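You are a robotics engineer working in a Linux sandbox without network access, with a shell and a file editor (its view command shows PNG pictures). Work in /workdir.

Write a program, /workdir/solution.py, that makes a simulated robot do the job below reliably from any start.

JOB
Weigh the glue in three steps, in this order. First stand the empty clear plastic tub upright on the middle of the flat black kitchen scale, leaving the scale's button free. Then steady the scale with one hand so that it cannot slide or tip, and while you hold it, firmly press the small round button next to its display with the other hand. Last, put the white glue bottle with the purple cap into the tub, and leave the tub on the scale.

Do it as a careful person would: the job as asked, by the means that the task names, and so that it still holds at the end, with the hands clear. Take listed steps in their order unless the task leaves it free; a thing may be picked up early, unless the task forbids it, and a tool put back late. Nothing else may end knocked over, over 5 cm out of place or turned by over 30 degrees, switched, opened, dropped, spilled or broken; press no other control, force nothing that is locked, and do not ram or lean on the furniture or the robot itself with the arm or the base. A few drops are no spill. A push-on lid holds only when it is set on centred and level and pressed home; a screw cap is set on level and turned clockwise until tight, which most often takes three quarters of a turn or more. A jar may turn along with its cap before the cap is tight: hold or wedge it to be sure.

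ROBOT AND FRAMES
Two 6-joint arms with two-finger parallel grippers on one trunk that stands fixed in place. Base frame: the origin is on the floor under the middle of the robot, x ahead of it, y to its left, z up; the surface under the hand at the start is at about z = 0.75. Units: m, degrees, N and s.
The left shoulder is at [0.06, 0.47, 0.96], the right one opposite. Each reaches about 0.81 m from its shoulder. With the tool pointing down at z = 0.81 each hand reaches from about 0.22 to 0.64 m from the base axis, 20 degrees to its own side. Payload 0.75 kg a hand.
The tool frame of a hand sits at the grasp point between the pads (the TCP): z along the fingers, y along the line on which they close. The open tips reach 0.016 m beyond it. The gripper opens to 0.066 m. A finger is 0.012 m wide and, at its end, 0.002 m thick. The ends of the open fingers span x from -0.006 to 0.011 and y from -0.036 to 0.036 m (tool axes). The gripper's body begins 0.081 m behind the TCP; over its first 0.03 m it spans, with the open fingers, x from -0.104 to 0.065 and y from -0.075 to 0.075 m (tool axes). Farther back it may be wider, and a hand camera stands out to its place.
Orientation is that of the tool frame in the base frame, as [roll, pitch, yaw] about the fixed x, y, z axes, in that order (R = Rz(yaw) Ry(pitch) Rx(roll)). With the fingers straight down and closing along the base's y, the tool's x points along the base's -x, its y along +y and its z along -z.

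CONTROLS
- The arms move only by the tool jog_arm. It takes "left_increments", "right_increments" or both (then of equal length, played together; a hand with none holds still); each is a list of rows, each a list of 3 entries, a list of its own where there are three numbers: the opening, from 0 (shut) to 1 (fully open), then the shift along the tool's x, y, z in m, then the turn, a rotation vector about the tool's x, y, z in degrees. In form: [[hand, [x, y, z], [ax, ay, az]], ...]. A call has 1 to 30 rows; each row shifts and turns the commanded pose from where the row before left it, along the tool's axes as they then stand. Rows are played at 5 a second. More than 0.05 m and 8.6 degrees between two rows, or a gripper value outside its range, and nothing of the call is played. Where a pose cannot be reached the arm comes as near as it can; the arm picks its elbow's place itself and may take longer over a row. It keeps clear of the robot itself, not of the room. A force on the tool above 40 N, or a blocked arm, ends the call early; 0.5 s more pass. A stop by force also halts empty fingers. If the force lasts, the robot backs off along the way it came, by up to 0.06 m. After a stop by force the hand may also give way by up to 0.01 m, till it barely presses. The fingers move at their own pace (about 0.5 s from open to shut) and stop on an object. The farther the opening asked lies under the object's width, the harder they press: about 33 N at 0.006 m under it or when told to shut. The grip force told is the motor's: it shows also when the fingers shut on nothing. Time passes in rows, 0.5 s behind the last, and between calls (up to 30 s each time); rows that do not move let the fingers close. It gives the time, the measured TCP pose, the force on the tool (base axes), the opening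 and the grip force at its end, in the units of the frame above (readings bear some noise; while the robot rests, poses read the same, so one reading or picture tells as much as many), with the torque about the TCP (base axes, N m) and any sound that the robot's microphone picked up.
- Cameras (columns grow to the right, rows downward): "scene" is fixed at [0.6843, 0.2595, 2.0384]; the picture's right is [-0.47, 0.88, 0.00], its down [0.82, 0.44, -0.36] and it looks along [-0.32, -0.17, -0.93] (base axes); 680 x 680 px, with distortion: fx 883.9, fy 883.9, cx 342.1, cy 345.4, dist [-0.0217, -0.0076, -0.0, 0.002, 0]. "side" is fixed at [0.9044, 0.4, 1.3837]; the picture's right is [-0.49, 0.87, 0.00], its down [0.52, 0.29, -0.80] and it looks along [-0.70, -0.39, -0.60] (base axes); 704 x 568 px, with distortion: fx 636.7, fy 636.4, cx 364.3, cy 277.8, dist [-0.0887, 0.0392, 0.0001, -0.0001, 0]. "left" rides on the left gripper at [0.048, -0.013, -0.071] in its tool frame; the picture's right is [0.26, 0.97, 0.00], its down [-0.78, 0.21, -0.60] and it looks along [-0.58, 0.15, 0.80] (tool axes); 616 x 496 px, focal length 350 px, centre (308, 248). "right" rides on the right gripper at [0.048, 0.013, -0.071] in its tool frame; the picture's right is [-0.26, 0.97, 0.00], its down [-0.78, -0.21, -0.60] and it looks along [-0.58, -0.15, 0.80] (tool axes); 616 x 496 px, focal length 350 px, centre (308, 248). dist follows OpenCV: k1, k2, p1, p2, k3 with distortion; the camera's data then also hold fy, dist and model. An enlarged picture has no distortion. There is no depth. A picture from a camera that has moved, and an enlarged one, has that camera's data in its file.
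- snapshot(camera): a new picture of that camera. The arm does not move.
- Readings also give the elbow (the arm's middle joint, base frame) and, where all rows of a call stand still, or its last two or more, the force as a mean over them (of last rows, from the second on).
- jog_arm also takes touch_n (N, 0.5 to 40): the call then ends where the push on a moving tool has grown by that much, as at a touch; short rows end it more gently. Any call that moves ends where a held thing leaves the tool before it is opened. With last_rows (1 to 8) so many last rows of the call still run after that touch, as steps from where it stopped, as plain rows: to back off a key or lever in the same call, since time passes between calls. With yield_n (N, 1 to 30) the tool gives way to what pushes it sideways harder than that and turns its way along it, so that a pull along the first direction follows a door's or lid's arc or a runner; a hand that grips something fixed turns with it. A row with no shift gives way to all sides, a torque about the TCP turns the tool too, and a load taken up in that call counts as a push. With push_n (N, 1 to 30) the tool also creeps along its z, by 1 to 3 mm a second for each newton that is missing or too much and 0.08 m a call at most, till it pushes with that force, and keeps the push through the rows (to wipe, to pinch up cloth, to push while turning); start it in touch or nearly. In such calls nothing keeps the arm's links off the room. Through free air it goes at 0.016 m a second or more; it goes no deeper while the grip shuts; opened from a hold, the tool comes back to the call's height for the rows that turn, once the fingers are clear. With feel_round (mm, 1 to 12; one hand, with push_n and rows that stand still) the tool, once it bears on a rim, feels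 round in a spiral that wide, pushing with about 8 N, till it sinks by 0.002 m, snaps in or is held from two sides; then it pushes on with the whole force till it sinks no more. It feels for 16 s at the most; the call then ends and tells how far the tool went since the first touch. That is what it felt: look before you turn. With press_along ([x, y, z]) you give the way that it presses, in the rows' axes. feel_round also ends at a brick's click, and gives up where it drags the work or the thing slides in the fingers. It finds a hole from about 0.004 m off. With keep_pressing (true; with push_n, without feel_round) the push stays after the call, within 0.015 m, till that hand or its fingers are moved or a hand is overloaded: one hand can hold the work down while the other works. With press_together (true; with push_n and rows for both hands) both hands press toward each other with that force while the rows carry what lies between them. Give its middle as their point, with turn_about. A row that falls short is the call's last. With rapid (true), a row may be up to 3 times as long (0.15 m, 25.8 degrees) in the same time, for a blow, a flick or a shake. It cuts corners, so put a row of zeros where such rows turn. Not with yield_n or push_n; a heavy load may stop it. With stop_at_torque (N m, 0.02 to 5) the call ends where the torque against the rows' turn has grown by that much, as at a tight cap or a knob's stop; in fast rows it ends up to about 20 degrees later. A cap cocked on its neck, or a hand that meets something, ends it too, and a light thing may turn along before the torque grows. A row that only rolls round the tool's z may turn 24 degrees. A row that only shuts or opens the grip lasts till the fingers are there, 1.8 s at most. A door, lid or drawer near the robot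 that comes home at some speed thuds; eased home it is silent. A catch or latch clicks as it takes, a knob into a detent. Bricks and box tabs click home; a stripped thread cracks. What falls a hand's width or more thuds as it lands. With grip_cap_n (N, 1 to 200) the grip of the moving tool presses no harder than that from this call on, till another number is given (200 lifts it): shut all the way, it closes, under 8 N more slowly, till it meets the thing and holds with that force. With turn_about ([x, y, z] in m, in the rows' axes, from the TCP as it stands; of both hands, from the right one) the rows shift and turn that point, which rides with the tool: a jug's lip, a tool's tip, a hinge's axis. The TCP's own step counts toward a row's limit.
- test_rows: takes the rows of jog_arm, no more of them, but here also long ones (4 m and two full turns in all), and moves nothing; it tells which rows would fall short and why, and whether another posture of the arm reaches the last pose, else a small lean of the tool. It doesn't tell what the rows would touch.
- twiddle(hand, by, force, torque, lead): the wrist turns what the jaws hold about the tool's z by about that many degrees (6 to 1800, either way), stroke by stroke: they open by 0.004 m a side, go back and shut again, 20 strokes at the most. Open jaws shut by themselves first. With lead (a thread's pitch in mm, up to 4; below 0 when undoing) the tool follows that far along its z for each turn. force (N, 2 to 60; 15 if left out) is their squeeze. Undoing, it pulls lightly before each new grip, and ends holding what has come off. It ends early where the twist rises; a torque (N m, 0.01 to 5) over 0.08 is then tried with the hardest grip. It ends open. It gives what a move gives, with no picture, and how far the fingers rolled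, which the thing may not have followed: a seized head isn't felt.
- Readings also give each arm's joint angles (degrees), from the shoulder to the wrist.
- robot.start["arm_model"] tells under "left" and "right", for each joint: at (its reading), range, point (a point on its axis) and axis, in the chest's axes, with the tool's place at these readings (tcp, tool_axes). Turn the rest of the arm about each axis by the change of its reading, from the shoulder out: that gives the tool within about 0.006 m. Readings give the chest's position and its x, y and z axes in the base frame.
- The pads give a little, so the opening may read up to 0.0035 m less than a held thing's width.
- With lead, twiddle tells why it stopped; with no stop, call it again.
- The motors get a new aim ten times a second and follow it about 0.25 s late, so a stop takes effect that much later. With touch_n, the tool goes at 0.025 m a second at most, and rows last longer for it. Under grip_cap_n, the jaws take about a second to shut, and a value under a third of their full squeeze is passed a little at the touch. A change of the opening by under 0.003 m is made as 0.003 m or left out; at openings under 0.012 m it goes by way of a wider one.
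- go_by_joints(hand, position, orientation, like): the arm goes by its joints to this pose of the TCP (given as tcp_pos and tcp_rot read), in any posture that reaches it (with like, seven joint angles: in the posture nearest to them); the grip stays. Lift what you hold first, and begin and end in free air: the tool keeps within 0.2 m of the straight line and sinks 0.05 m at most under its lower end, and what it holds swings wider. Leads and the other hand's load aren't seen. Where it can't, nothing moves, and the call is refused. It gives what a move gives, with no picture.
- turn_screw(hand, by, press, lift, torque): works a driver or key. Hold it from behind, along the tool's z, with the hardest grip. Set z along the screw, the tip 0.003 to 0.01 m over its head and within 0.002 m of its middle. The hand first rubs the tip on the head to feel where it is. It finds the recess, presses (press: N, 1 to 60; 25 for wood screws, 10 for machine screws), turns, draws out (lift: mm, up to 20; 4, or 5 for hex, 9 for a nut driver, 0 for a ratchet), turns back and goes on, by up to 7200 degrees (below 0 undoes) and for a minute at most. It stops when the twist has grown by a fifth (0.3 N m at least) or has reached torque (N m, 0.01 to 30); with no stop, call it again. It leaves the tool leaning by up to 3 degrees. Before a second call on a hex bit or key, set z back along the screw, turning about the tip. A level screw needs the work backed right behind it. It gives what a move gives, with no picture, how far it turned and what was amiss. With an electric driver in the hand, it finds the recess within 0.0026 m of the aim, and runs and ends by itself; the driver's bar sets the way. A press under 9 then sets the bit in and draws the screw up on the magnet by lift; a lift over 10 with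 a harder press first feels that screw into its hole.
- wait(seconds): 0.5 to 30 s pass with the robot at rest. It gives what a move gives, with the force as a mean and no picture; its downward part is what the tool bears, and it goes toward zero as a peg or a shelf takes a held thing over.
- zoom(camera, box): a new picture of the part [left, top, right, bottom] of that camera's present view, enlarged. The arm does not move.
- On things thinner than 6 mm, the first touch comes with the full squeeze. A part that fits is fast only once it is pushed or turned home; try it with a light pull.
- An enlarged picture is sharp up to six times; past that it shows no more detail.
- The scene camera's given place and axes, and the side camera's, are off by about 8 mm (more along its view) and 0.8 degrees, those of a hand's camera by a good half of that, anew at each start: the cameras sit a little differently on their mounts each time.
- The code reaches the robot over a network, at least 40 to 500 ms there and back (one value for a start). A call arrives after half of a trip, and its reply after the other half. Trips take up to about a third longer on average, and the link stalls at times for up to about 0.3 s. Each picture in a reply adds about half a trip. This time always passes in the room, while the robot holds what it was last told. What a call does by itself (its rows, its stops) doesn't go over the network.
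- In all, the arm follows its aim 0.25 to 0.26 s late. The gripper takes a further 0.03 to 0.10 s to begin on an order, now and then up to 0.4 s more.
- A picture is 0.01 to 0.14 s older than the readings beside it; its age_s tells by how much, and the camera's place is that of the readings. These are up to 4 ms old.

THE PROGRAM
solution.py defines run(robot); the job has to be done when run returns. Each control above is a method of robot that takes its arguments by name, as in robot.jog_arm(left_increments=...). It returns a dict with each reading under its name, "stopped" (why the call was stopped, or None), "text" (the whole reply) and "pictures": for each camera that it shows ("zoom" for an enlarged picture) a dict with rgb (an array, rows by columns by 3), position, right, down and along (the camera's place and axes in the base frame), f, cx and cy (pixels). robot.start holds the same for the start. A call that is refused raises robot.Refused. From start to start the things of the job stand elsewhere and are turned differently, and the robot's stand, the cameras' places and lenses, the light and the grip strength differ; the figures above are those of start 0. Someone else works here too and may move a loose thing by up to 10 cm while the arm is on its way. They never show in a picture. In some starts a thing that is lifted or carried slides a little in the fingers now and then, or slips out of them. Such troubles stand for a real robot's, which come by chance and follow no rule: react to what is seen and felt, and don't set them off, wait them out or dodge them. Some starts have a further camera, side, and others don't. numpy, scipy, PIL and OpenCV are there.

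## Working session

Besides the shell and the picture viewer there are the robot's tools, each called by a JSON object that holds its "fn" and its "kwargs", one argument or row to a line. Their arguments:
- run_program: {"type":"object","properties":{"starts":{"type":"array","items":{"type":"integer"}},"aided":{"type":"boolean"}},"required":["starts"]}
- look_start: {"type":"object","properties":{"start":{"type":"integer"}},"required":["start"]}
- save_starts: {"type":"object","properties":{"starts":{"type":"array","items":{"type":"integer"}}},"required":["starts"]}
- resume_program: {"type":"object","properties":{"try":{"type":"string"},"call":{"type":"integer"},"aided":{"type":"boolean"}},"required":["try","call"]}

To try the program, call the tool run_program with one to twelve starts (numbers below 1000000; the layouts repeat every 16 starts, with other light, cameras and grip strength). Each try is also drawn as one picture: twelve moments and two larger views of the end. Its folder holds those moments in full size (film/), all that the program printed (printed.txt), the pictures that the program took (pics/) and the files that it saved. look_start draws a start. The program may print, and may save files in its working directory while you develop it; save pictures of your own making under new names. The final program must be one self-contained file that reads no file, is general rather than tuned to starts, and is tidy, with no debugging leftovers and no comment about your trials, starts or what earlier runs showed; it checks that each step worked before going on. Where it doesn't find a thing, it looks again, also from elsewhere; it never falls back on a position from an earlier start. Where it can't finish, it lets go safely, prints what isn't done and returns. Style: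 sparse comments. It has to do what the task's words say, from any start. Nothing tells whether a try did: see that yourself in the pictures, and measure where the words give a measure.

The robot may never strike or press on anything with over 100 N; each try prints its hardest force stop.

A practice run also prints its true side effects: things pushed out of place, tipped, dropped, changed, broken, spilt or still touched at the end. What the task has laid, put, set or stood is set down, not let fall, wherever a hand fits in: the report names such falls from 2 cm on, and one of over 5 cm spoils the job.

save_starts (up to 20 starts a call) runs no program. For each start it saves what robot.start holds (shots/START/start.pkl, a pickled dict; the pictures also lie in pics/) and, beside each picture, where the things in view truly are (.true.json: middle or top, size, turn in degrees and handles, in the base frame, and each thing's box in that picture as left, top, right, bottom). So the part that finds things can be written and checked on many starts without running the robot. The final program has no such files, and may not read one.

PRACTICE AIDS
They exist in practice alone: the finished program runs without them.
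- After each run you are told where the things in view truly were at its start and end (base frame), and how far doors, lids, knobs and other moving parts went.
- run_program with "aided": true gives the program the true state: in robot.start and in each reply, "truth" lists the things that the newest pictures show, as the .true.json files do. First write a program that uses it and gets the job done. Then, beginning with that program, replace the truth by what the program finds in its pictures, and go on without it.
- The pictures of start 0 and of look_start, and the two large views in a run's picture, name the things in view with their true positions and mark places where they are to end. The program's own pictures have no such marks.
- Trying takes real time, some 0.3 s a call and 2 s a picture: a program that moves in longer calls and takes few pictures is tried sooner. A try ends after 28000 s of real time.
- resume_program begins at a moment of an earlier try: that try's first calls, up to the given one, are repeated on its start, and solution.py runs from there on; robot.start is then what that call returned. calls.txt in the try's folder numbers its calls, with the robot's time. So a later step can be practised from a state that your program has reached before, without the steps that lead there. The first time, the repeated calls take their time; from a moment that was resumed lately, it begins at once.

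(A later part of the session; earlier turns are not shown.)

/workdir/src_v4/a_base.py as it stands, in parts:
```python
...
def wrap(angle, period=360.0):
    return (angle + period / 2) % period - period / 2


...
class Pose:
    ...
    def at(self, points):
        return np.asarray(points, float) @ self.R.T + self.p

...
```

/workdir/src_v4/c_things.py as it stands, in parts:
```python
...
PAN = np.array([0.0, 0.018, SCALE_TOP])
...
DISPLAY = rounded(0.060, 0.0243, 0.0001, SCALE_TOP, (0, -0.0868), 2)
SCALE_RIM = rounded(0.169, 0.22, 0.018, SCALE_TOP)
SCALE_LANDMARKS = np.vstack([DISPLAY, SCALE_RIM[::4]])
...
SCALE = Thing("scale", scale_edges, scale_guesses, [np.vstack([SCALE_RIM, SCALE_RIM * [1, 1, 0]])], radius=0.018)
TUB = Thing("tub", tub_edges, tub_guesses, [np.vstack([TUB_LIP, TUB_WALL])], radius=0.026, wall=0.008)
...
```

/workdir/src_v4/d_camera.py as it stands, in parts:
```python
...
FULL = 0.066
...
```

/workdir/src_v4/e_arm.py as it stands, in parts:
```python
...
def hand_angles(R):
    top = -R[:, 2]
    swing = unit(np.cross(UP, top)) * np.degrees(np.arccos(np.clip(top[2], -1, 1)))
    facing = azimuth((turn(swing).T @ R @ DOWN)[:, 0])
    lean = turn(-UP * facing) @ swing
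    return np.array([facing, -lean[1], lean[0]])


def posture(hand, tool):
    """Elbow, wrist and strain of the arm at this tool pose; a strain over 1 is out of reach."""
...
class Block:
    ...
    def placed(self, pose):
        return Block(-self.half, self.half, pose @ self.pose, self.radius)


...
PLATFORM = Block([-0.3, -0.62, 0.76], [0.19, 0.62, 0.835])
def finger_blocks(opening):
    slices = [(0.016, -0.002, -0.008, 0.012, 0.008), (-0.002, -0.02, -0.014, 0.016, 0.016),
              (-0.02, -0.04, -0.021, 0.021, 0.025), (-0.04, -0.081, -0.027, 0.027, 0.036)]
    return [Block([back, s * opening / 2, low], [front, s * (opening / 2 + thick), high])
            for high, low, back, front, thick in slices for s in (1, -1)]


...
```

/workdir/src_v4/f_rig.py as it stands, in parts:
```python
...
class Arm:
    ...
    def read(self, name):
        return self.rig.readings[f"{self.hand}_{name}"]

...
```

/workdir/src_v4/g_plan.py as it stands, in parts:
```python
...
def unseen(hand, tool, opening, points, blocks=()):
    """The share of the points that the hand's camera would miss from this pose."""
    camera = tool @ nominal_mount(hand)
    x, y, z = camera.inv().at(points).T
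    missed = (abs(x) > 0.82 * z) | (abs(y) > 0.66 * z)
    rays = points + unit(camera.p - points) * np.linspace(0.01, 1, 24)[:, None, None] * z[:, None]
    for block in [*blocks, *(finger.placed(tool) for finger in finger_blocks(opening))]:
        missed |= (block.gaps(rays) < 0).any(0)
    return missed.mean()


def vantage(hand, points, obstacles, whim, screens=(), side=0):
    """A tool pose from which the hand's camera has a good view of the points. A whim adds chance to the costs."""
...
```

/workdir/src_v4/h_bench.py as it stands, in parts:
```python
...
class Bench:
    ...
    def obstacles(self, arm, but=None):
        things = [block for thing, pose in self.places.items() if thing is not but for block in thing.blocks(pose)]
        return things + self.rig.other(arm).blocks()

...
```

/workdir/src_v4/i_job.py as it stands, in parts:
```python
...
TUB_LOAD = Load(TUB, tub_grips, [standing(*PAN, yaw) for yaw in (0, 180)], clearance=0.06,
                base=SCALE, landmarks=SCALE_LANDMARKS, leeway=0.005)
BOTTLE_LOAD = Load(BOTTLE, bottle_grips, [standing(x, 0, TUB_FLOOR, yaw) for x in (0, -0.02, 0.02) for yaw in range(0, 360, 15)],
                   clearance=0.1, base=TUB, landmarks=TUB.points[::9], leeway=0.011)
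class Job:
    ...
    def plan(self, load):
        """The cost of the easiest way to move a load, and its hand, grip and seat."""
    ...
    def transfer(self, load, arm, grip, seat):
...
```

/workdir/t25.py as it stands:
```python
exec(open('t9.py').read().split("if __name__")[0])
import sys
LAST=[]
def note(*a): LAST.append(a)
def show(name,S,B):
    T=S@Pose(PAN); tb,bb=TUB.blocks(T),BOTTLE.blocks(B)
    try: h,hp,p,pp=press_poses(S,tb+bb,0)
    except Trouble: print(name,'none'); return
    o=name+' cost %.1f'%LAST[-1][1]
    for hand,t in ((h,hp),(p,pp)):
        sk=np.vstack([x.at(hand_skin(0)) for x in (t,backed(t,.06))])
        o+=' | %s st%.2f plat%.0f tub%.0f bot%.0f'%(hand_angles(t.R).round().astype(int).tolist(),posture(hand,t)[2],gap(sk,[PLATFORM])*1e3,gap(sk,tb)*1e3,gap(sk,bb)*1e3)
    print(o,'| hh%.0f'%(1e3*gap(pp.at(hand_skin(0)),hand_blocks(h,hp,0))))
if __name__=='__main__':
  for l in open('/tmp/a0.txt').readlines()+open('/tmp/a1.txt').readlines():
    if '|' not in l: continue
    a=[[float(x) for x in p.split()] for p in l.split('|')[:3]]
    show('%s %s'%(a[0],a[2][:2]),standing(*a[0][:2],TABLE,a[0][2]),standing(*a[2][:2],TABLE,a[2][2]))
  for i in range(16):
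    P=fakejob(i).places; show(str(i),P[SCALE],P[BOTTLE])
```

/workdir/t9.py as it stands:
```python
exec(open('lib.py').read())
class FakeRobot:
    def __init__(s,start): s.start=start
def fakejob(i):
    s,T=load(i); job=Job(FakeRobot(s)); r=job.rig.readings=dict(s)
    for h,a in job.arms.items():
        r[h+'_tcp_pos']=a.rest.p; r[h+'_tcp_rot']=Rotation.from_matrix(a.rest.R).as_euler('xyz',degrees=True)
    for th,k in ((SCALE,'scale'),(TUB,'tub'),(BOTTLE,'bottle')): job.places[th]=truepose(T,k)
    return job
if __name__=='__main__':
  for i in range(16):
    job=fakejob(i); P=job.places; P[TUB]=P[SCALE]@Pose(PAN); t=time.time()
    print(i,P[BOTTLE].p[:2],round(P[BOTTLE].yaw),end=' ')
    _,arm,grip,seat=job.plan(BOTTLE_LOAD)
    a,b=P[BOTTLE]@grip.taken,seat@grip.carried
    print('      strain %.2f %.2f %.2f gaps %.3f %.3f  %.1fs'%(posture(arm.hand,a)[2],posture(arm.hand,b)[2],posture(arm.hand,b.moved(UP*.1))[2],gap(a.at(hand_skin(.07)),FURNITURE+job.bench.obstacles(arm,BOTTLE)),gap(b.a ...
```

{"fn": "run_program", "kwargs": {
  "starts": [100,101,102,103,104,105,106,107,108,109,110,111]
}}

```text
start 100: the program ran to its end; ended at 220 s after 150 calls; force stops 0; side effects: none; picture: runs/028_start100/film.png
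truly, at the start (base frame, m): scrap tub middle [0.415, 0.27, 0.785], turned -68.0 degrees; kitchen scale pan top [0.495, 0.052, 0.768], turned -89.0 degrees; kitchen scale middle [0.477, 0.052, 0.759], turned -89.0 degrees; kitchen scale tare button middle [0.392, -0.004, 0.769], slid to -0.0 (shut 0.0, open 0.002); glue bottle middle [0.531, -0.203, 0.837], turned -136.0 degrees; foam offcut middle [0.678, 0.083, 0.789], turned 2.0 degrees; foam offcut middle [0.722, 0.078, 0.823], turned 94.0 degrees
truly, at the end (base frame, m): scrap tub middle [0.498, 0.048, 0.803], turned -90.0 degrees; kitchen scale pan top [0.495, 0.052, 0.768], turned -89.0 degrees; kitchen scale middle [0.477, 0.052, 0.759], turned -89.0 degrees; kitchen scale tare button middle [0.392, -0.004, 0.769], slid to -0.0 (shut 0.0, open 0.002); glue bottle middle [0.484, 0.038, 0.859], turned -135.0 degrees
truly, parts that move: kitchen scale tare button slides from 0 (shut) to 2 (open) mm: -0 at the start, -0 to 2 on the way, -0 at the end; wooden box lid turns from 0 (shut) to 100 (open) degrees: -0 at the start, -0 to -0 on the way, -0 at the end
Looking again, as the tub is not where it was.
Looking again, as the right arm was stopped in row 5 (right hand): the held thing left the tool; the commanded pose is now the measured one.
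Done.

start 101: the program ran to its end; ended at 255 s after 134 calls; force stops 0; side effects: none; picture: runs/028_start101/film.png
truly, at the start (base frame, m): scrap tub middle [0.313, 0.2, 0.785], turned 164.0 degrees; kitchen scale pan top [0.418, 0.0, 0.768], turned -90.0 degrees; kitchen scale middle [0.4, 0.0, 0.759], turned -90.0 degrees; kitchen scale tare button middle [0.314, -0.055, 0.769], slid to -0.0 (shut 0.0, open 0.002); glue bottle middle [0.331, -0.2, 0.837], turned -85.0 degrees; foam flower middle [0.759, -0.145, 0.791], turned 90.0 degrees; foam flower middle [0.756, -0.067, 0.791], turned 90.0 degrees; foam tulip middle [0.771, -0.095, 0.807], turned 90.0 degrees; foam flower middle [0.761, -0.223, 0.791], turned 90.0 degrees; foam offcut middle [0.628, 0.133, 0.789], turned 3.0 degrees; foam offcut middle [0.629, 0.251, 0.819], turned 96.0 degrees; foam offcut middle [0.672, 0.129, 0.823], turned 94.0 degrees
truly, at the end (base frame, m): scrap tub middle [0.421, -0.003, 0.803], turned 91.0 degrees; kitchen scale pan top [0.418, 0.0, 0.768], turned -90.0 degrees; kitchen scale middle [0.4, 0.0, 0.759], turned -90.0 degrees; kitchen scale tare button middle [0.314, -0.055, 0.769], slid to -0.0 (shut 0.0, open 0.002); glue bottle middle [0.417, 0.009, 0.859], turned -149.0 degrees; pencil middle [0.45, -0.84, 0.754], turned 96.0 degrees; wooden box lid middle [0.65, -0.526, 0.819], turned to -0.0 degrees (shut 0.0, open 100.0)
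truly, parts that move: kitchen scale tare button slides from 0 (shut) to 2 (open) mm: -0 at the start, -0 to 2 on the way, -0 at the end; wooden box lid turns from 0 (shut) to 100 (open) degrees: -0 at the start, -0 to -0 on the way, -0 at the end
Looking again, as the tub is not where it was.
Done.

start 102: the program ran to its end; ended at 195 s after 119 calls; force stops 0; side effects: none; picture: runs/028_start102/film.png
truly, at the start (base frame, m): scrap tub middle [0.378, 0.343, 0.785], turned 110.0 degrees; kitchen scale pan top [0.412, 0.016, 0.768], turned -89.0 degrees; kitchen scale middle [0.394, 0.016, 0.759], turned -89.0 degrees; kitchen scale tare button middle [0.309, -0.041, 0.769], slid to -0.0 (shut 0.0, open 0.002); glue bottle middle [0.468, -0.146, 0.837], turned 28.0 degrees; foam offcut middle [0.629, 0.301, 0.819], turned 96.0 degrees; foam offcut middle [0.654, 0.278, 0.81], turned 144.0 degrees; foam offcut middle [0.642, 0.367, 0.786], turned 65.0 degrees; foam offcut middle [0.628, 0.183, 0.789], turned 2.0 degrees; foam offcut middle [0.672, 0.178, 0.823], turned 94.0 degrees; foam bar middle [0.681, 0.378, 0.795], turned 29.0 degrees; foam scrap middle [0.69, 0.357, 0.793], turned 102.0 degrees; foam offcut middle [0.728, 0.307, 0.828], turned 121.0 degrees; foam offcut middle [0.681, 0.172, 0.806], turned 67.0 degrees; foam offcut middle [0.73, 0.288, 0.806], turned 101.0 degrees; foam flower middle [0.759, -0.096, 0.791], turned 90.0 degrees
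truly, at the end (base frame, m): scrap tub middle [0.415, 0.017, 0.803], turned 91.0 degrees; kitchen scale pan top [0.412, 0.016, 0.768], turned -89.0 degrees; kitchen scale middle [0.394, 0.016, 0.759], turned -89.0 degrees; kitchen scale tare button middle [0.31, -0.041, 0.769], slid to -0.0 (shut 0.0, open 0.002); glue bottle middle [0.416, 0.024, 0.859], turned 16.0 degrees; pencil middle [0.45, -0.79, 0.754], turned 96.0 degrees; pen pot middle [0.32, -0.91, 0.799], turned 90.0 degrees
truly, parts that move: kitchen scale tare button slides from 0 (shut) to 2 (open) mm: -0 at the start, -0 to 2 on the way, -0 at the end; wooden box lid turns from 0 (shut) to 100 (open) degrees: -0 at the start, -0 to -0 on the way, -0 at the end
Done.

start 103: the program ran to its end; ended at 187 s after 117 calls; force stops 0; side effects: none; picture: runs/028_start103/film.png
truly, at the start (base frame, m): scrap tub middle [0.384, 0.287, 0.785], turned -2.0 degrees; kitchen scale pan top [0.408, 0.068, 0.768], turned -103.0 degrees; kitchen scale middle [0.39, 0.072, 0.759], turned -103.0 degrees; kitchen scale tare button middle [0.294, 0.038, 0.769], slid to -0.0 (shut 0.0, open 0.002); glue bottle middle [0.351, -0.273, 0.837], turned 123.0 degrees; foam offcut middle [0.679, 0.301, 0.819], turned 96.0 degrees; foam offcut middle [0.704, 0.279, 0.81], turned 144.0 degrees; foam offcut middle [0.692, 0.367, 0.786], turned 65.0 degrees; foam offcut middle [0.678, 0.183, 0.789], turned 3.0 degrees; foam offcut middle [0.722, 0.179, 0.823], turned 94.0 degrees; foam bar middle [0.731, 0.378, 0.795], turned 29.0 degrees; foam scrap middle [0.739, 0.357, 0.793], turned 102.0 degrees; foam offcut middle [0.731, 0.172, 0.806], turned 67.0 degrees; foam offcut middle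 [0.778, 0.307, 0.828], turned 121.0 degrees; foam flower middle [0.809, -0.095, 0.791], turned 90.0 degrees; foam flower middle [0.806, -0.017, 0.791], turned 90.0 degrees
truly, at the end (base frame, m): scrap tub middle [0.408, 0.064, 0.803], turned -104.0 degrees; kitchen scale pan top [0.408, 0.068, 0.768], turned -103.0 degrees; kitchen scale middle [0.39, 0.072, 0.759], turned -103.0 degrees; kitchen scale tare button middle [0.294, 0.038, 0.769], slid to -0.0 (shut 0.0, open 0.002); glue bottle middle [0.409, 0.073, 0.859], turned -164.0 degrees; pot of red poster paint middle [0.35, 0.76, 0.771], turned 90.0 degrees; pot of green poster paint middle [0.35, 0.85, 0.771], turned 90.0 degrees; pencil middle [0.5, -0.79, 0.754], turned 96.0 degrees; flat paint brush middle [0.425, 0.84, 0.755], turned 92.0 degrees; pen pot middle [0.37, -0.91, 0.799], turned 90.0 degrees
truly, parts that move: kitchen scale tare button slides from 0 (shut) to 2 (open) mm: -0 at the start, -0 to 2 on the way, -0 at the end; wooden box lid turns from 0 (shut) to 100 (open) degrees: -0 at the start, -0 to -0 on the way, -0 at the end
Done.

start 104: the program ran to its end; ended at 217 s after 130 calls; force stops 0; side effects: none; picture: runs/028_start104/film.png
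truly, at the start (base frame, m): scrap tub middle [0.418, 0.25, 0.785], turned -28.0 degrees; kitchen scale pan top [0.448, -0.06, 0.768], turned -112.0 degrees; kitchen scale middle [0.431, -0.053, 0.759], turned -112.0 degrees; kitchen scale tare button middle [0.331, -0.071, 0.769], slid to -0.0 (shut 0.0, open 0.002); glue bottle middle [0.42, -0.311, 0.837], turned 93.0 degrees; foam offcut middle [0.678, 0.133, 0.789], turned 2.0 degrees; foam offcut middle [0.679, 0.251, 0.819], turned 96.0 degrees; foam offcut middle [0.722, 0.128, 0.823], turned 94.0 degrees; foam offcut middle [0.704, 0.228, 0.81], turned 144.0 degrees; foam offcut middle [0.731, 0.122, 0.806], turned 67.0 degrees
truly, at the end (base frame, m): scrap tub middle [0.449, -0.064, 0.803], turned -113.0 degrees; kitchen scale pan top [0.448, -0.06, 0.768], turned -112.0 degrees; kitchen scale middle [0.431, -0.053, 0.759], turned -112.0 degrees; kitchen scale tare button middle [0.331, -0.071, 0.769], slid to -0.0 (shut 0.0, open 0.002); glue bottle middle [0.449, -0.066, 0.859], turned -9.0 degrees; pot of red poster paint middle [0.35, 0.71, 0.771], turned 90.0 degrees; pot of green poster paint middle [0.35, 0.8, 0.771], turned 90.0 degrees; flat paint brush middle [0.425, 0.79, 0.755], turned 92.0 degrees; unpainted foam flower head middle [0.52, 0.711, 0.759], turned 104.0 degrees; tumbler middle [0.36, 0.91, 0.796], turned 90.0 degrees; unpainted foam flower head middle [0.519, 0.81, 0.759], turned 74.0 degrees; pencil middle [0.5, -0.84, 0.754], turned 96.0 degrees
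truly, parts that move: kitchen scale tare button slides from 0 (shut) to 2 (open) mm: -0 at the start, -0 to 2 on the way, -0 at the end; wooden box lid turns from 0 (shut) to 100 (open) degrees: -0 at the start, -0 to -0 on the way, -0 at the end
Looking again, as the tub is not where it was.
Done.

start 105: the program ran to its end; ended at 232 s after 136 calls; force stops 0; side effects: none; picture: runs/028_start105/film.png
truly, at the start (base frame, m): scrap tub middle [0.324, 0.277, 0.785], turned -3.0 degrees; kitchen scale pan top [0.363, -0.043, 0.768], turned -111.0 degrees; kitchen scale middle [0.346, -0.037, 0.759], turned -111.0 degrees; kitchen scale tare button middle [0.246, -0.058, 0.769], slid to -0.0 (shut 0.0, open 0.002); glue bottle middle [0.42, -0.223, 0.837], turned 169.0 degrees; foam flower middle [0.759, -0.145, 0.791], turned 90.0 degrees; foam flower middle [0.756, -0.067, 0.791], turned 90.0 degrees; foam tulip middle [0.771, -0.095, 0.807], turned 90.0 degrees; foam offcut middle [0.629, 0.251, 0.819], turned 96.0 degrees; foam offcut middle [0.628, 0.133, 0.789], turned 3.0 degrees; foam offcut middle [0.672, 0.129, 0.823], turned 94.0 degrees; foam flower middle [0.761, -0.223, 0.791], turned 90.0 degrees; foam offcut middle [0.681, 0.122, 0.806], turned 67.0 degrees; foam offcut middle [0.654, 0.229, 0.81], turned 144.0 degrees; foam flower middle [0.785, -0.016, 0.791], turned 90.0 degrees
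truly, at the end (base frame, m): scrap tub middle [0.367, -0.044, 0.803], turned -111.0 degrees; kitchen scale pan top [0.363, -0.044, 0.768], turned -111.0 degrees; kitchen scale middle [0.346, -0.037, 0.759], turned -111.0 degrees; kitchen scale tare button middle [0.246, -0.058, 0.769], slid to -0.0 (shut 0.0, open 0.002); glue bottle middle [0.367, -0.044, 0.859], turned 8.0 degrees; pencil middle [0.45, -0.84, 0.754], turned 96.0 degrees; wooden box lid middle [0.65, -0.526, 0.819], turned to -0.0 degrees (shut 0.0, open 100.0)
truly, parts that move: kitchen scale tare button slides from 0 (shut) to 2 (open) mm: -0 at the start, -0 to 2 on the way, -0 at the end; wooden box lid turns from 0 (shut) to 100 (open) degrees: -0 at the start, -0 to -0 on the way, -0 at the end
Looking again, as the tub is not where it was.
Done.

start 106: the program ran to its end; ended at 195 s after 128 calls; force stops 0; side effects: none; picture: runs/028_start106/film.png
truly, at the start (base frame, m): scrap tub middle [0.366, 0.33, 0.785], turned -18.0 degrees; kitchen scale pan top [0.445, -0.035, 0.768], turned -95.0 degrees; kitchen scale middle [0.427, -0.034, 0.759], turned -95.0 degrees; kitchen scale tare button middle [0.336, -0.081, 0.769], slid to -0.0 (shut 0.0, open 0.002); glue bottle middle [0.255, -0.251, 0.837], turned -80.0 degrees; foam offcut middle [0.629, 0.251, 0.819], turned 96.0 degrees
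truly, at the end (base frame, m): scrap tub middle [0.448, -0.041, 0.803], turned 84.0 degrees; kitchen scale pan top [0.445, -0.036, 0.768], turned -95.0 degrees; kitchen scale middle [0.427, -0.034, 0.759], turned -95.0 degrees; kitchen scale tare button middle [0.337, -0.081, 0.769], slid to -0.0 (shut 0.0, open 0.002); glue bottle middle [0.442, -0.038, 0.859], turned 163.0 degrees; pot of red poster paint middle [0.3, 0.71, 0.771], turned 90.0 degrees; pencil middle [0.45, -0.84, 0.754], turned 96.0 degrees; wooden box lid middle [0.65, -0.526, 0.819], turned to -0.0 degrees (shut 0.0, open 100.0)
truly, parts that move: kitchen scale tare button slides from 0 (shut) to 2 (open) mm: -0 at the start, -0 to 2 on the way, -0 at the end; wooden box lid turns from 0 (shut) to 100 (open) degrees: -0 at the start, -0 to -0 on the way, -0 at the end
Looking again, as the tub is not where it was.
Done.

start 107: the program ran to its end; ended at 200 s after 113 calls; force stops 0; side effects: none; picture: runs/028_start107/film.png
truly, at the start (base frame, m): scrap tub middle [0.362, 0.358, 0.785], turned -122.0 degrees; kitchen scale pan top [0.37, 0.071, 0.768], turned -101.0 degrees; kitchen scale middle [0.352, 0.074, 0.759], turned -101.0 degrees; kitchen scale tare button middle [0.257, 0.036, 0.769], slid to -0.0 (shut 0.0, open 0.002); glue bottle middle [0.387, -0.247, 0.837], turned 165.0 degrees; foam offcut middle [0.629, 0.251, 0.819], turned 96.0 degrees; foam offcut middle [0.642, 0.317, 0.786], turned 65.0 degrees; foam offcut middle [0.654, 0.229, 0.81], turned 144.0 degrees; foam bar middle [0.681, 0.328, 0.795], turned 29.0 degrees; foam scrap middle [0.689, 0.307, 0.793], turned 102.0 degrees; foam sheet offcut middle [0.624, 0.482, 0.766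], turned 102.0 degrees; foam offcut middle [0.728, 0.257, 0.828], turned 121.0 degrees; foam offcut middle [0.628, 0.133, 0.789], turned 3.0 degrees; foam offcut middle [0.672, 0.129, 0.823], turned 94.0 degrees; foam offcut middle [0.73, 0.238, 0.806], turned 101.0 degrees; foam offcut middle [0.742, 0.248, 0.79], turned 55.0 degrees
truly, at the end (base frame, m): scrap tub middle [0.372, 0.069, 0.803], turned 79.0 degrees; kitchen scale pan top [0.37, 0.071, 0.768], turned -101.0 degrees; kitchen scale middle [0.352, 0.074, 0.759], turned -101.0 degrees; kitchen scale tare button middle [0.257, 0.036, 0.769], slid to -0.0 (shut 0.0, open 0.002); glue bottle middle [0.37, 0.081, 0.859], turned -160.0 degrees; pot of red poster paint middle [0.3, 0.71, 0.771], turned 90.0 degrees; unpainted foam flower head middle [0.469, 0.711, 0.759], turned 104.0 degrees; flat paint brush middle [0.375, 0.79, 0.755], turned 92.0 degrees; pencil middle [0.45, -0.84, 0.754], turned 96.0 degrees; wooden box lid middle [0.65, -0.526, 0.819], turned to -0.0 degrees (shut 0.0, open 100.0); foam stem middle [0.546, 0.791, 0.755], turned 90.0 degrees
truly, parts that move: kitchen scale tare button slides from 0 (shut) to 2 (open) mm: -0 at the start, -0 to 2 on the way, -0 at the end; wooden box lid turns from 0 (shut) to 100 (open) degrees: -0 at the start, -0 to -0 on the way, -0 at the end
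Done.

start 108: the program ran to its end; ended at 174 s after 121 calls; force stops 0; side effects: none; picture: runs/028_start108/film.png
truly, at the start (base frame, m): scrap tub middle [0.376, 0.281, 0.785], turned -79.0 degrees; kitchen scale pan top [0.358, 0.013, 0.768], turned -113.0 degrees; kitchen scale middle [0.341, 0.02, 0.759], turned -113.0 degrees; kitchen scale tare button middle [0.24, 0.003, 0.769], slid to -0.0 (shut 0.0, open 0.002); glue bottle middle [0.467, -0.214, 0.837], turned -143.0 degrees; foam offcut middle [0.629, 0.251, 0.819], turned 96.0 degrees; foam offcut middle [0.654, 0.229, 0.81], turned 144.0 degrees; foam offcut middle [0.628, 0.133, 0.789], turned 3.0 degrees; foam offcut middle [0.642, 0.317, 0.786], turned 65.0 degrees; foam offcut middle [0.672, 0.129, 0.823], turned 94.0 degrees; foam bar middle [0.681, 0.328, 0.795], turned 29.0 degrees; foam flower middle [0.756, -0.067, 0.791], turned 90.0 degrees; foam scrap middle [0.689, 0.307, 0.793], turned 102.0 degrees; foam offcut middle [0.681, 0.122, 0.806], turned 67.0 degrees; foam flower middle [0.759, -0.145, 0.791], turned 90.0 degrees; foam offcut middle [0.728, 0.257, 0.828], turned 121.0 degrees
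truly, at the end (base frame, m): scrap tub middle [0.359, 0.013, 0.803], turned -113.0 degrees; kitchen scale pan top [0.358, 0.013, 0.768], turned -113.0 degrees; kitchen scale middle [0.341, 0.02, 0.759], turned -113.0 degrees; kitchen scale tare button middle [0.24, 0.003, 0.769], slid to -0.0 (shut 0.0, open 0.002); glue bottle middle [0.361, 0.018, 0.859], turned 143.0 degrees; pot of red poster paint middle [0.3, 0.71, 0.771], turned 90.0 degrees; pencil middle [0.45, -0.84, 0.754], turned 96.0 degrees; wooden box lid middle [0.65, -0.526, 0.819], turned to -0.0 degrees (shut 0.0, open 100.0)
truly, parts that move: kitchen scale tare button slides from 0 (shut) to 2 (open) mm: -0 at the start, -0 to 2 on the way, -0 at the end; wooden box lid turns from 0 (shut) to 100 (open) degrees: -0 at the start, -0 to -0 on the way, -0 at the end
Done.

start 109: the program ran to its end; ended at 200 s after 131 calls; force stops 0; side effects: none; picture: runs/028_start109/film.png
truly, at the start (base frame, m): scrap tub middle [0.35, 0.314, 0.785], turned -64.0 degrees; kitchen scale pan top [0.342, 0.036, 0.768], turned -97.0 degrees; kitchen scale middle [0.324, 0.038, 0.759], turned -97.0 degrees; kitchen scale tare button middle [0.232, -0.007, 0.769], slid to -0.0 (shut 0.0, open 0.002); glue bottle middle [0.407, -0.141, 0.837], turned -157.0 degrees; foam offcut middle [0.629, 0.301, 0.819], turned 96.0 degrees; foam offcut middle [0.654, 0.279, 0.81], turned 144.0 degrees; foam offcut middle [0.642, 0.367, 0.786], turned 65.0 degrees; foam offcut middle [0.628, 0.183, 0.789], turned 3.0 degrees; foam offcut middle [0.672, 0.179, 0.823], turned 94.0 degrees; foam bar middle [0.681, 0.378, 0.795], turned 29.0 degrees; foam flower middle [0.756, -0.017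, 0.791], turned 90.0 degrees; foam scrap middle [0.689, 0.357, 0.793], turned 102.0 degrees; foam flower middle [0.759, -0.095, 0.791], turned 90.0 degrees; foam offcut middle [0.728, 0.307, 0.828], turned 121.0 degrees; foam tulip middle [0.771, -0.045, 0.807], turned 90.0 degrees
truly, at the end (base frame, m): scrap tub middle [0.344, 0.032, 0.803], turned -97.0 degrees; kitchen scale pan top [0.342, 0.036, 0.768], turned -97.0 degrees; kitchen scale middle [0.324, 0.038, 0.759], turned -97.0 degrees; kitchen scale tare button middle [0.232, -0.007, 0.769], slid to -0.0 (shut 0.0, open 0.002); glue bottle middle [0.345, 0.041, 0.859], turned -156.0 degrees; pot of red poster paint middle [0.3, 0.76, 0.771], turned 90.0 degrees; unpainted foam flower head middle [0.469, 0.761, 0.759], turned 104.0 degrees; pot of green poster paint middle [0.3, 0.85, 0.771], turned 90.0 degrees; pencil middle [0.45, -0.79, 0.754], turned 96.0 degrees; flat paint brush middle [0.375, 0.84, 0.755], turned 92.0 degrees; pen pot middle [0.32, -0.91, 0.799], turned 90.0 degrees; wooden box lid middle [0.65, -0.476, 0.819], turned to -0.0 degrees (shut 0.0, open 100.0)
truly, parts that move: kitchen scale tare button slides from 0 (shut) to 2 (open) mm: -0 at the start, -0 to 2 on the way, -0 at the end; wooden box lid turns from 0 (shut) to 100 (open) degrees: -0 at the start, -0 to -0 on the way, -0 at the end
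Looking again, as the left hand does not see the scale.
Done.

start 110: the program ran to its end; ended at 209 s after 141 calls; force stops 0; side effects: none; picture: runs/028_start110/film.png
truly, at the start (base frame, m): scrap tub middle [0.374, 0.397, 0.785], turned 100.0 degrees; kitchen scale pan top [0.379, 0.064, 0.768], turned -96.0 degrees; kitchen scale middle [0.361, 0.066, 0.759], turned -96.0 degrees; kitchen scale tare button middle [0.27, 0.021, 0.769], slid to -0.0 (shut 0.0, open 0.002); glue bottle middle [0.404, -0.09, 0.837], turned 19.0 degrees; foam offcut middle [0.629, 0.301, 0.819], turned 96.0 degrees; foam offcut middle [0.642, 0.367, 0.786], turned 65.0 degrees; foam offcut middle [0.654, 0.278, 0.81], turned 144.0 degrees; foam offcut middle [0.628, 0.183, 0.789], turned 2.0 degrees; foam bar middle [0.681, 0.378, 0.795], turned 29.0 degrees; foam scrap middle [0.69, 0.357, 0.793], turned 102.0 degrees; foam offcut middle [0.672, 0.178, 0.823], turned 94.0 degrees
truly, at the end (base frame, m): scrap tub middle [0.378, 0.063, 0.803], turned 83.0 degrees; kitchen scale pan top [0.379, 0.064, 0.768], turned -96.0 degrees; kitchen scale middle [0.361, 0.066, 0.759], turned -96.0 degrees; kitchen scale tare button middle [0.27, 0.02, 0.769], slid to -0.0 (shut 0.0, open 0.002); glue bottle middle [0.38, 0.068, 0.859], turned 25.0 degrees; pot of red poster paint middle [0.3, 0.76, 0.771], turned 90.0 degrees; unpainted foam flower head middle [0.47, 0.761, 0.759], turned 104.0 degrees; pot of green poster paint middle [0.3, 0.85, 0.771], turned 90.0 degrees; pencil middle [0.45, -0.79, 0.754], turned 96.0 degrees; pen pot middle [0.32, -0.91, 0.799], turned 90.0 degrees; flat paint brush middle [0.375, 0.84, 0.755], turned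 92.0 degrees; unpainted foam flower head middle [0.469, 0.86, 0.759], turned 74.0 degrees
truly, parts that move: kitchen scale tare button slides from 0 (shut) to 2 (open) mm: -0 at the start, -0 to 2 on the way, -0 at the end; wooden box lid turns from 0 (shut) to 100 (open) degrees: -0 at the start, -0 to -0 on the way, -0 at the end
Done.

start 111: the program ran to its end; ended at 208 s after 143 calls; force stops 0; side effects: none; picture: runs/028_start111/film.png
truly, at the start (base frame, m): scrap tub middle [0.38, 0.292, 0.785], turned -176.0 degrees; kitchen scale pan top [0.449, 0.035, 0.77], turned -109.0 degrees; kitchen scale middle [0.432, 0.041, 0.761], turned -109.0 degrees; kitchen scale tare button middle [0.333, 0.017, 0.771], slid to -0.0 (shut 0.0, open 0.002); glue bottle middle [0.288, -0.348, 0.837], turned 41.0 degrees; foam offcut middle [0.629, 0.201, 0.819], turned 96.0 degrees; foam offcut middle [0.628, 0.083, 0.789], turned 2.0 degrees; foam offcut middle [0.654, 0.178, 0.81], turned 144.0 degrees; foam flower middle [0.756, -0.117, 0.791], turned 90.0 degrees; foam offcut middle [0.672, 0.078, 0.823], turned 94.0 degrees; foam offcut middle [0.642, 0.267, 0.786], turned 65.0 degrees; foam flower middle [0.759, -0.196, 0.791], turned 90.0 degrees; foam tulip middle [0.771, -0.145, 0.807], turned 90.0 degrees; foam offcut middle [0.681, 0.072, 0.806], turned 67.0 degrees; foam bar middle [0.681, 0.278, 0.795], turned 29.0 degrees; foam flower middle [0.785, -0.066, 0.791], turned 90.0 degrees
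truly, at the end (base frame, m): scrap tub middle [0.45, 0.031, 0.805], turned 71.0 degrees; kitchen scale pan top [0.449, 0.035, 0.77], turned -109.0 degrees; kitchen scale middle [0.432, 0.041, 0.761], turned -109.0 degrees; kitchen scale tare button middle [0.333, 0.017, 0.771], slid to -0.0 (shut 0.0, open 0.002); glue bottle middle [0.436, 0.043, 0.861], turned 33.0 degrees; pot of red poster paint middle [0.3, 0.66, 0.771], turned 90.0 degrees; pot of green poster paint middle [0.3, 0.75, 0.771], turned 90.0 degrees; flat paint brush middle [0.375, 0.74, 0.755], turned 92.0 degrees; unpainted foam flower head middle [0.47, 0.661, 0.759], turned 104.0 degrees; tumbler middle [0.31, 0.86, 0.796], turned 90.0 degrees; unpainted foam flower head middle [0.469, 0.76, 0.759], turned 74.0 degrees; foam stem middle [0.547, 0.74, 0.755], turned 90.0 degrees; wooden box lid middle [0.65, -0.576, 0.819], turned to -0.0 degrees (shut 0.0, open 100.0)
truly, parts that move: kitchen scale tare button slides from 0 (shut) to 2 (open) mm: -0 at the start, -0 to 2 on the way, -0 at the end; wooden box lid turns from 0 (shut) to 100 (open) degrees: -0 at the start, -0 to -0 on the way, -0 at the end
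Done.
```

View /workdir/runs/028_start100/film.png

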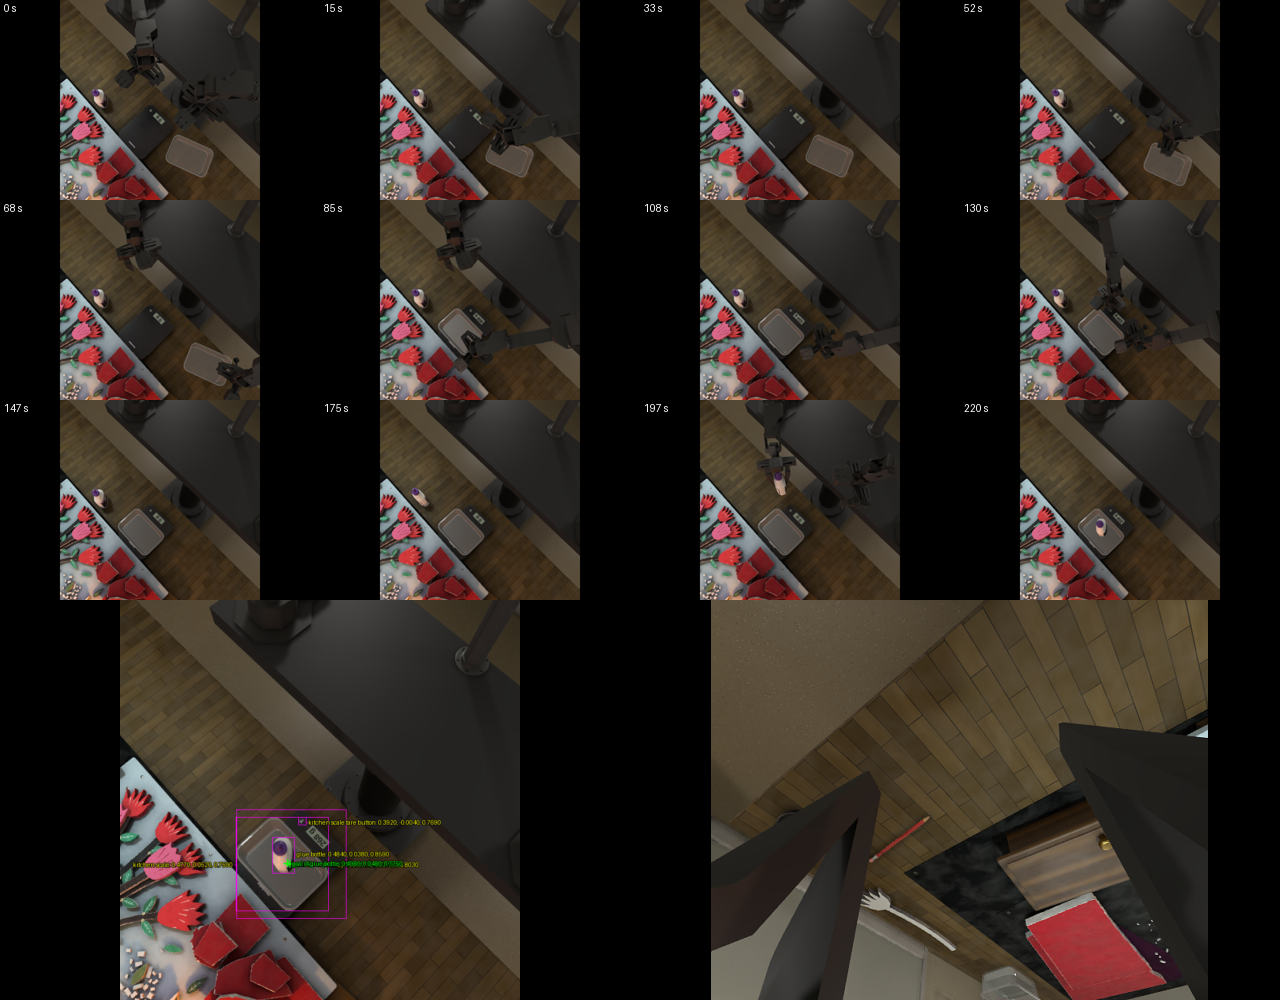

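```bash
cd /workdir; head -32 runs/028_start109/calls.txt | cut -c1-110; ls runs/028_start109/pics | grep png | sed -n 1,20p | tr '\n' ' '
```

```text
1 2.4 s jog_arm
2 6.2 s jog_arm
3 6.3 s snapshot
4 7.0 s snapshot
5 7.7 s snapshot
6 9.4 s zoom
7 10.0 s zoom
8 10.6 s zoom
9 11.1 s zoom
10 11.5 s zoom
11 16.5 s jog_arm
12 20.5 s jog_arm
13 20.6 s snapshot
14 20.8 s snapshot
15 24.1 s jog_arm
16 26.2 s jog_arm
17 26.2 s zoom
18 30.8 s jog_arm
19 35.1 s jog_arm
20 35.2 s snapshot
21 36.9 s zoom
22 37.2 s zoom
23 37.4 s zoom
24 37.8 s zoom
25 38.2 s zoom
26 43.1 s jog_arm
27 47.2 s jog_arm
28 47.2 s snapshot
29 47.5 s zoom
30 50.8 s jog_arm
31 53.4 s jog_arm
32 53.5 s zoom
000_left.png 000_right.png 000_scene.png 000_side.png 004_left.png 005_right.png 006_scene.png 007_zoom.png 008_zoom.png 009_zoom.png 010_zoom.png 011_zoom.png 015_left.png 016_right.png 020_zoom.png 024_scene.png 025_zoom.png 026_zoom.png 027_zoom.png 028_zoom.png 
```

```bash
cd /workdir; python - <<'E'
import cv2,glob,numpy as np,os
ims=[]
for s in range(100,112):
    r=f'runs/028_start{s}'
    z=sorted(glob.glob(r+'/pics/*_zoom.png'))[-1]
    im=cv2.imread(z); im=np.clip(255*(im/255.)**.7,0,255).astype(np.uint8); im=cv2.resize(im,(250,250),interpolation=cv2.INTER_AREA)
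    cv2.putText(im,str(s),(4,16),0,.55,(0,255,255),1); ims.append(im)
g=np.vstack([np.hstack(ims[k:k+4]) for k in (0,4,8)])
a=cv2.imread('runs/028_start109/pics/020_zoom.png'); a=np.clip(255*(a/255.)**.7,0,255).astype(np.uint8); a=cv2.resize(a,(400,int(400*a.shape[0]/a.shape[1])))
pad=np.zeros((750,400,3),np.uint8); pad[:a.shape[0]]=a
cv2.imwrite('m0.png',np.hstack([g,pad]))
E
```

```text
(no output)
```

View /workdir/m0.png

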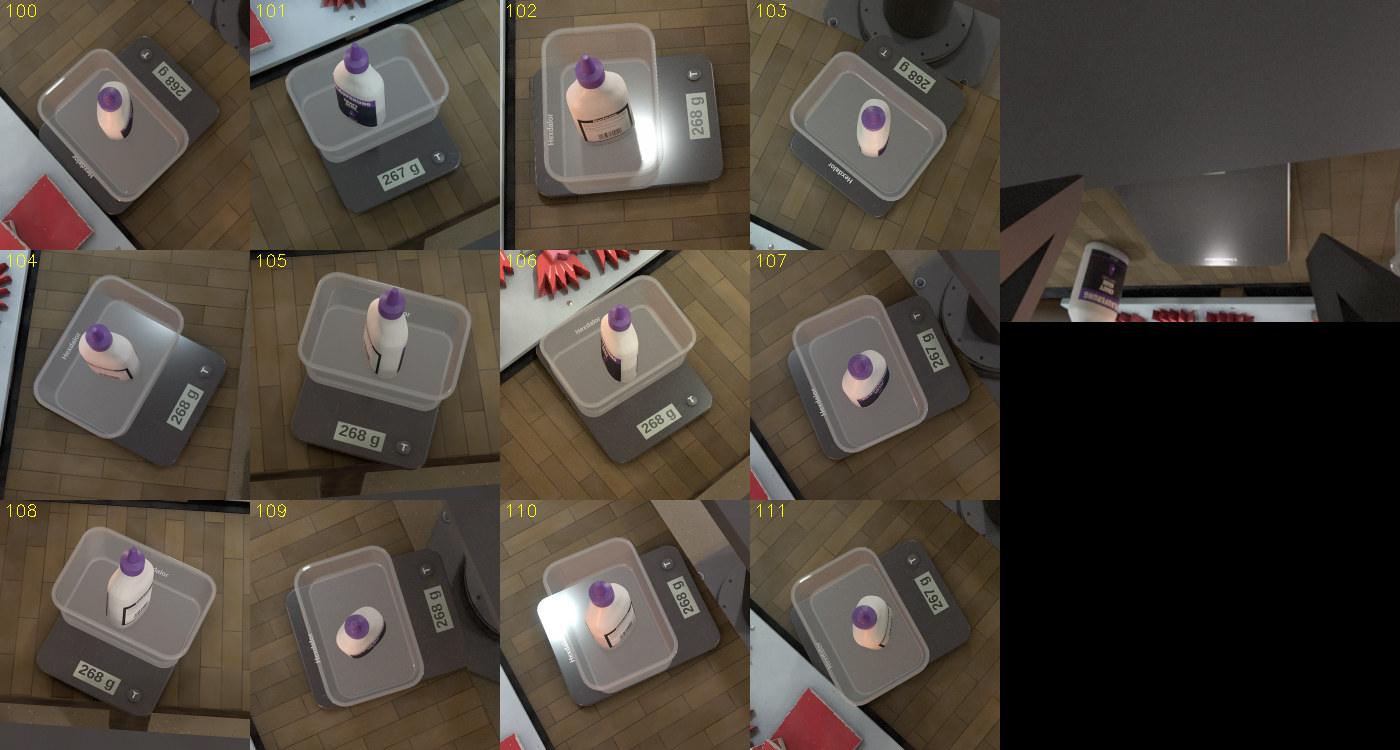

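```bash
cd /workdir; cat > t29.py <<'E'
exec(open('t9.py').read().split("if __name__")[0])
def note(*a): pass
class Stop(Exception): pass
R=[];W=[]
for i in range(16):
    job=fakejob(i); P=job.places; S=P[SCALE]; r=job.rig.readings; r0=dict(r)
    for side in (-30,30):
        for h,arm in job.arms.items():
            t=vantage(h,S.at(SCALE_LANDMARKS),job.bench.obstacles(arm),0,(),side)
            r[h+'_tcp_pos']=t.p; r[h+'_tcp_rot']=Rotation.from_matrix(t.R).as_euler('xyz',degrees=True)
            R.append([unseen(h,t,FULL,S.at(DISPLAY*[1,1.15,1]),[PLATFORM]),unseen(h,t,FULL,S.at(SCALE_RIM),[PLATFORM]),posture(h,t)[2],hand_angles(t.R)[0]])
    r.update(r0)
    def vfh(arm,points,screens=(),side=0):
        t=vantage(arm.hand,points,job.bench.obstacles(arm)+list(screens),0,screens,side)
        W.append((i,round(unseen(arm.hand,t,FULL,points,screens),2),round(unseen(arm.hand,t,FULL,points,[PLATFORM,*screens]),2))); raise Stop
    job.view_from_hand=vfh
    for load in (TUB_LOAD,BOTTLE_LOAD):
        try: job.transfer(load,*job.plan(load)[1:])
        except Stop: pass
        P[TUB]=S@Pose(PAN)
R=np.array(R); print('display hidden',(np.nonzero(R[:,0]>0)[0]//4).tolist(),'rim',np.percentile(R[:,1],[50,90,100]).round(2),'strain',R[:,2].max().round(2),'spread',np.percentile(abs(wrap(np.diff(R[:,3].reshape(16,2,2),axis=1))),[0,10,50]).round())
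print([(a,float(b),float(c)) for a,b,c in W if c>b], max(c for _,_,c in W))
E
python t29.py; python - <<'E'
p='/workdir/src/g_plan.py'; s=open(p).read()
old='''    for block in [*blocks, *(finger.placed(tool) for finger in finger_blocks(opening))]:'''
new='''    for block in [PLATFORM, *blocks, *(finger.placed(tool) for finger in finger_blocks(opening))]:'''
assert old in s; open(p,'w').write(s.replace(old,new))
E
python t29.py; python t25.py | tail -16 | awk '{printf "%s:%s ", $1,$3}'
```

```text
0:10.0 1:2.3 2:6.0 3:2.5 4:5.1 5:7.0 6:7.6 7:3.3 8:2.2 9:5.1 10:4.5 11:5.4 12:5.9 13:11.7 14:7.3 15:2.2 Traceback (most recent call last):
  File "/workdir/t29.py", line 6, in <module>
    job=fakejob(i); P=job.places; S=P[SCALE]; r=job.rig.readings; r0=dict(r)
  File "<string>", line 5, in fakejob
TypeError: 'Load' object is not callable
Traceback (most recent call last):
  File "/workdir/t29.py", line 6, in <module>
    job=fakejob(i); P=job.places; S=P[SCALE]; r=job.rig.readings; r0=dict(r)
  File "<string>", line 5, in fakejob
TypeError: 'Load' object is not callable
```

```bash
cd /workdir; sed -i 's/for load in (TUB_LOAD,BOTTLE_LOAD)/for ld_ in (TUB_LOAD,BOTTLE_LOAD)/; s/job.transfer(load,\*job.plan(load)/job.transfer(ld_,*job.plan(ld_)/' t29.py; cp src/g_plan.py /tmp/g_new.py; cp src_v4/g_plan.py src/g_plan.py; python t29.py; cp /tmp/g_new.py src/g_plan.py; python t29.py; diff -r src src_v4
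```

```text
display hidden [9, 11, 12, 13, 14] rim [0.   0.09 0.5 ] strain 0.21 spread [20. 40. 40.]
[] 0.56
display hidden [14] rim [0.   0.   0.09] strain 0.21 spread [20. 40. 40.]
[] 0.56
diff -r src/g_plan.py src_v4/g_plan.py
34c34
<     for block in [PLATFORM, *blocks, *(finger.placed(tool) for finger in finger_blocks(opening))]:
---
>     for block in [*blocks, *(finger.placed(tool) for finger in finger_blocks(opening))]:
```

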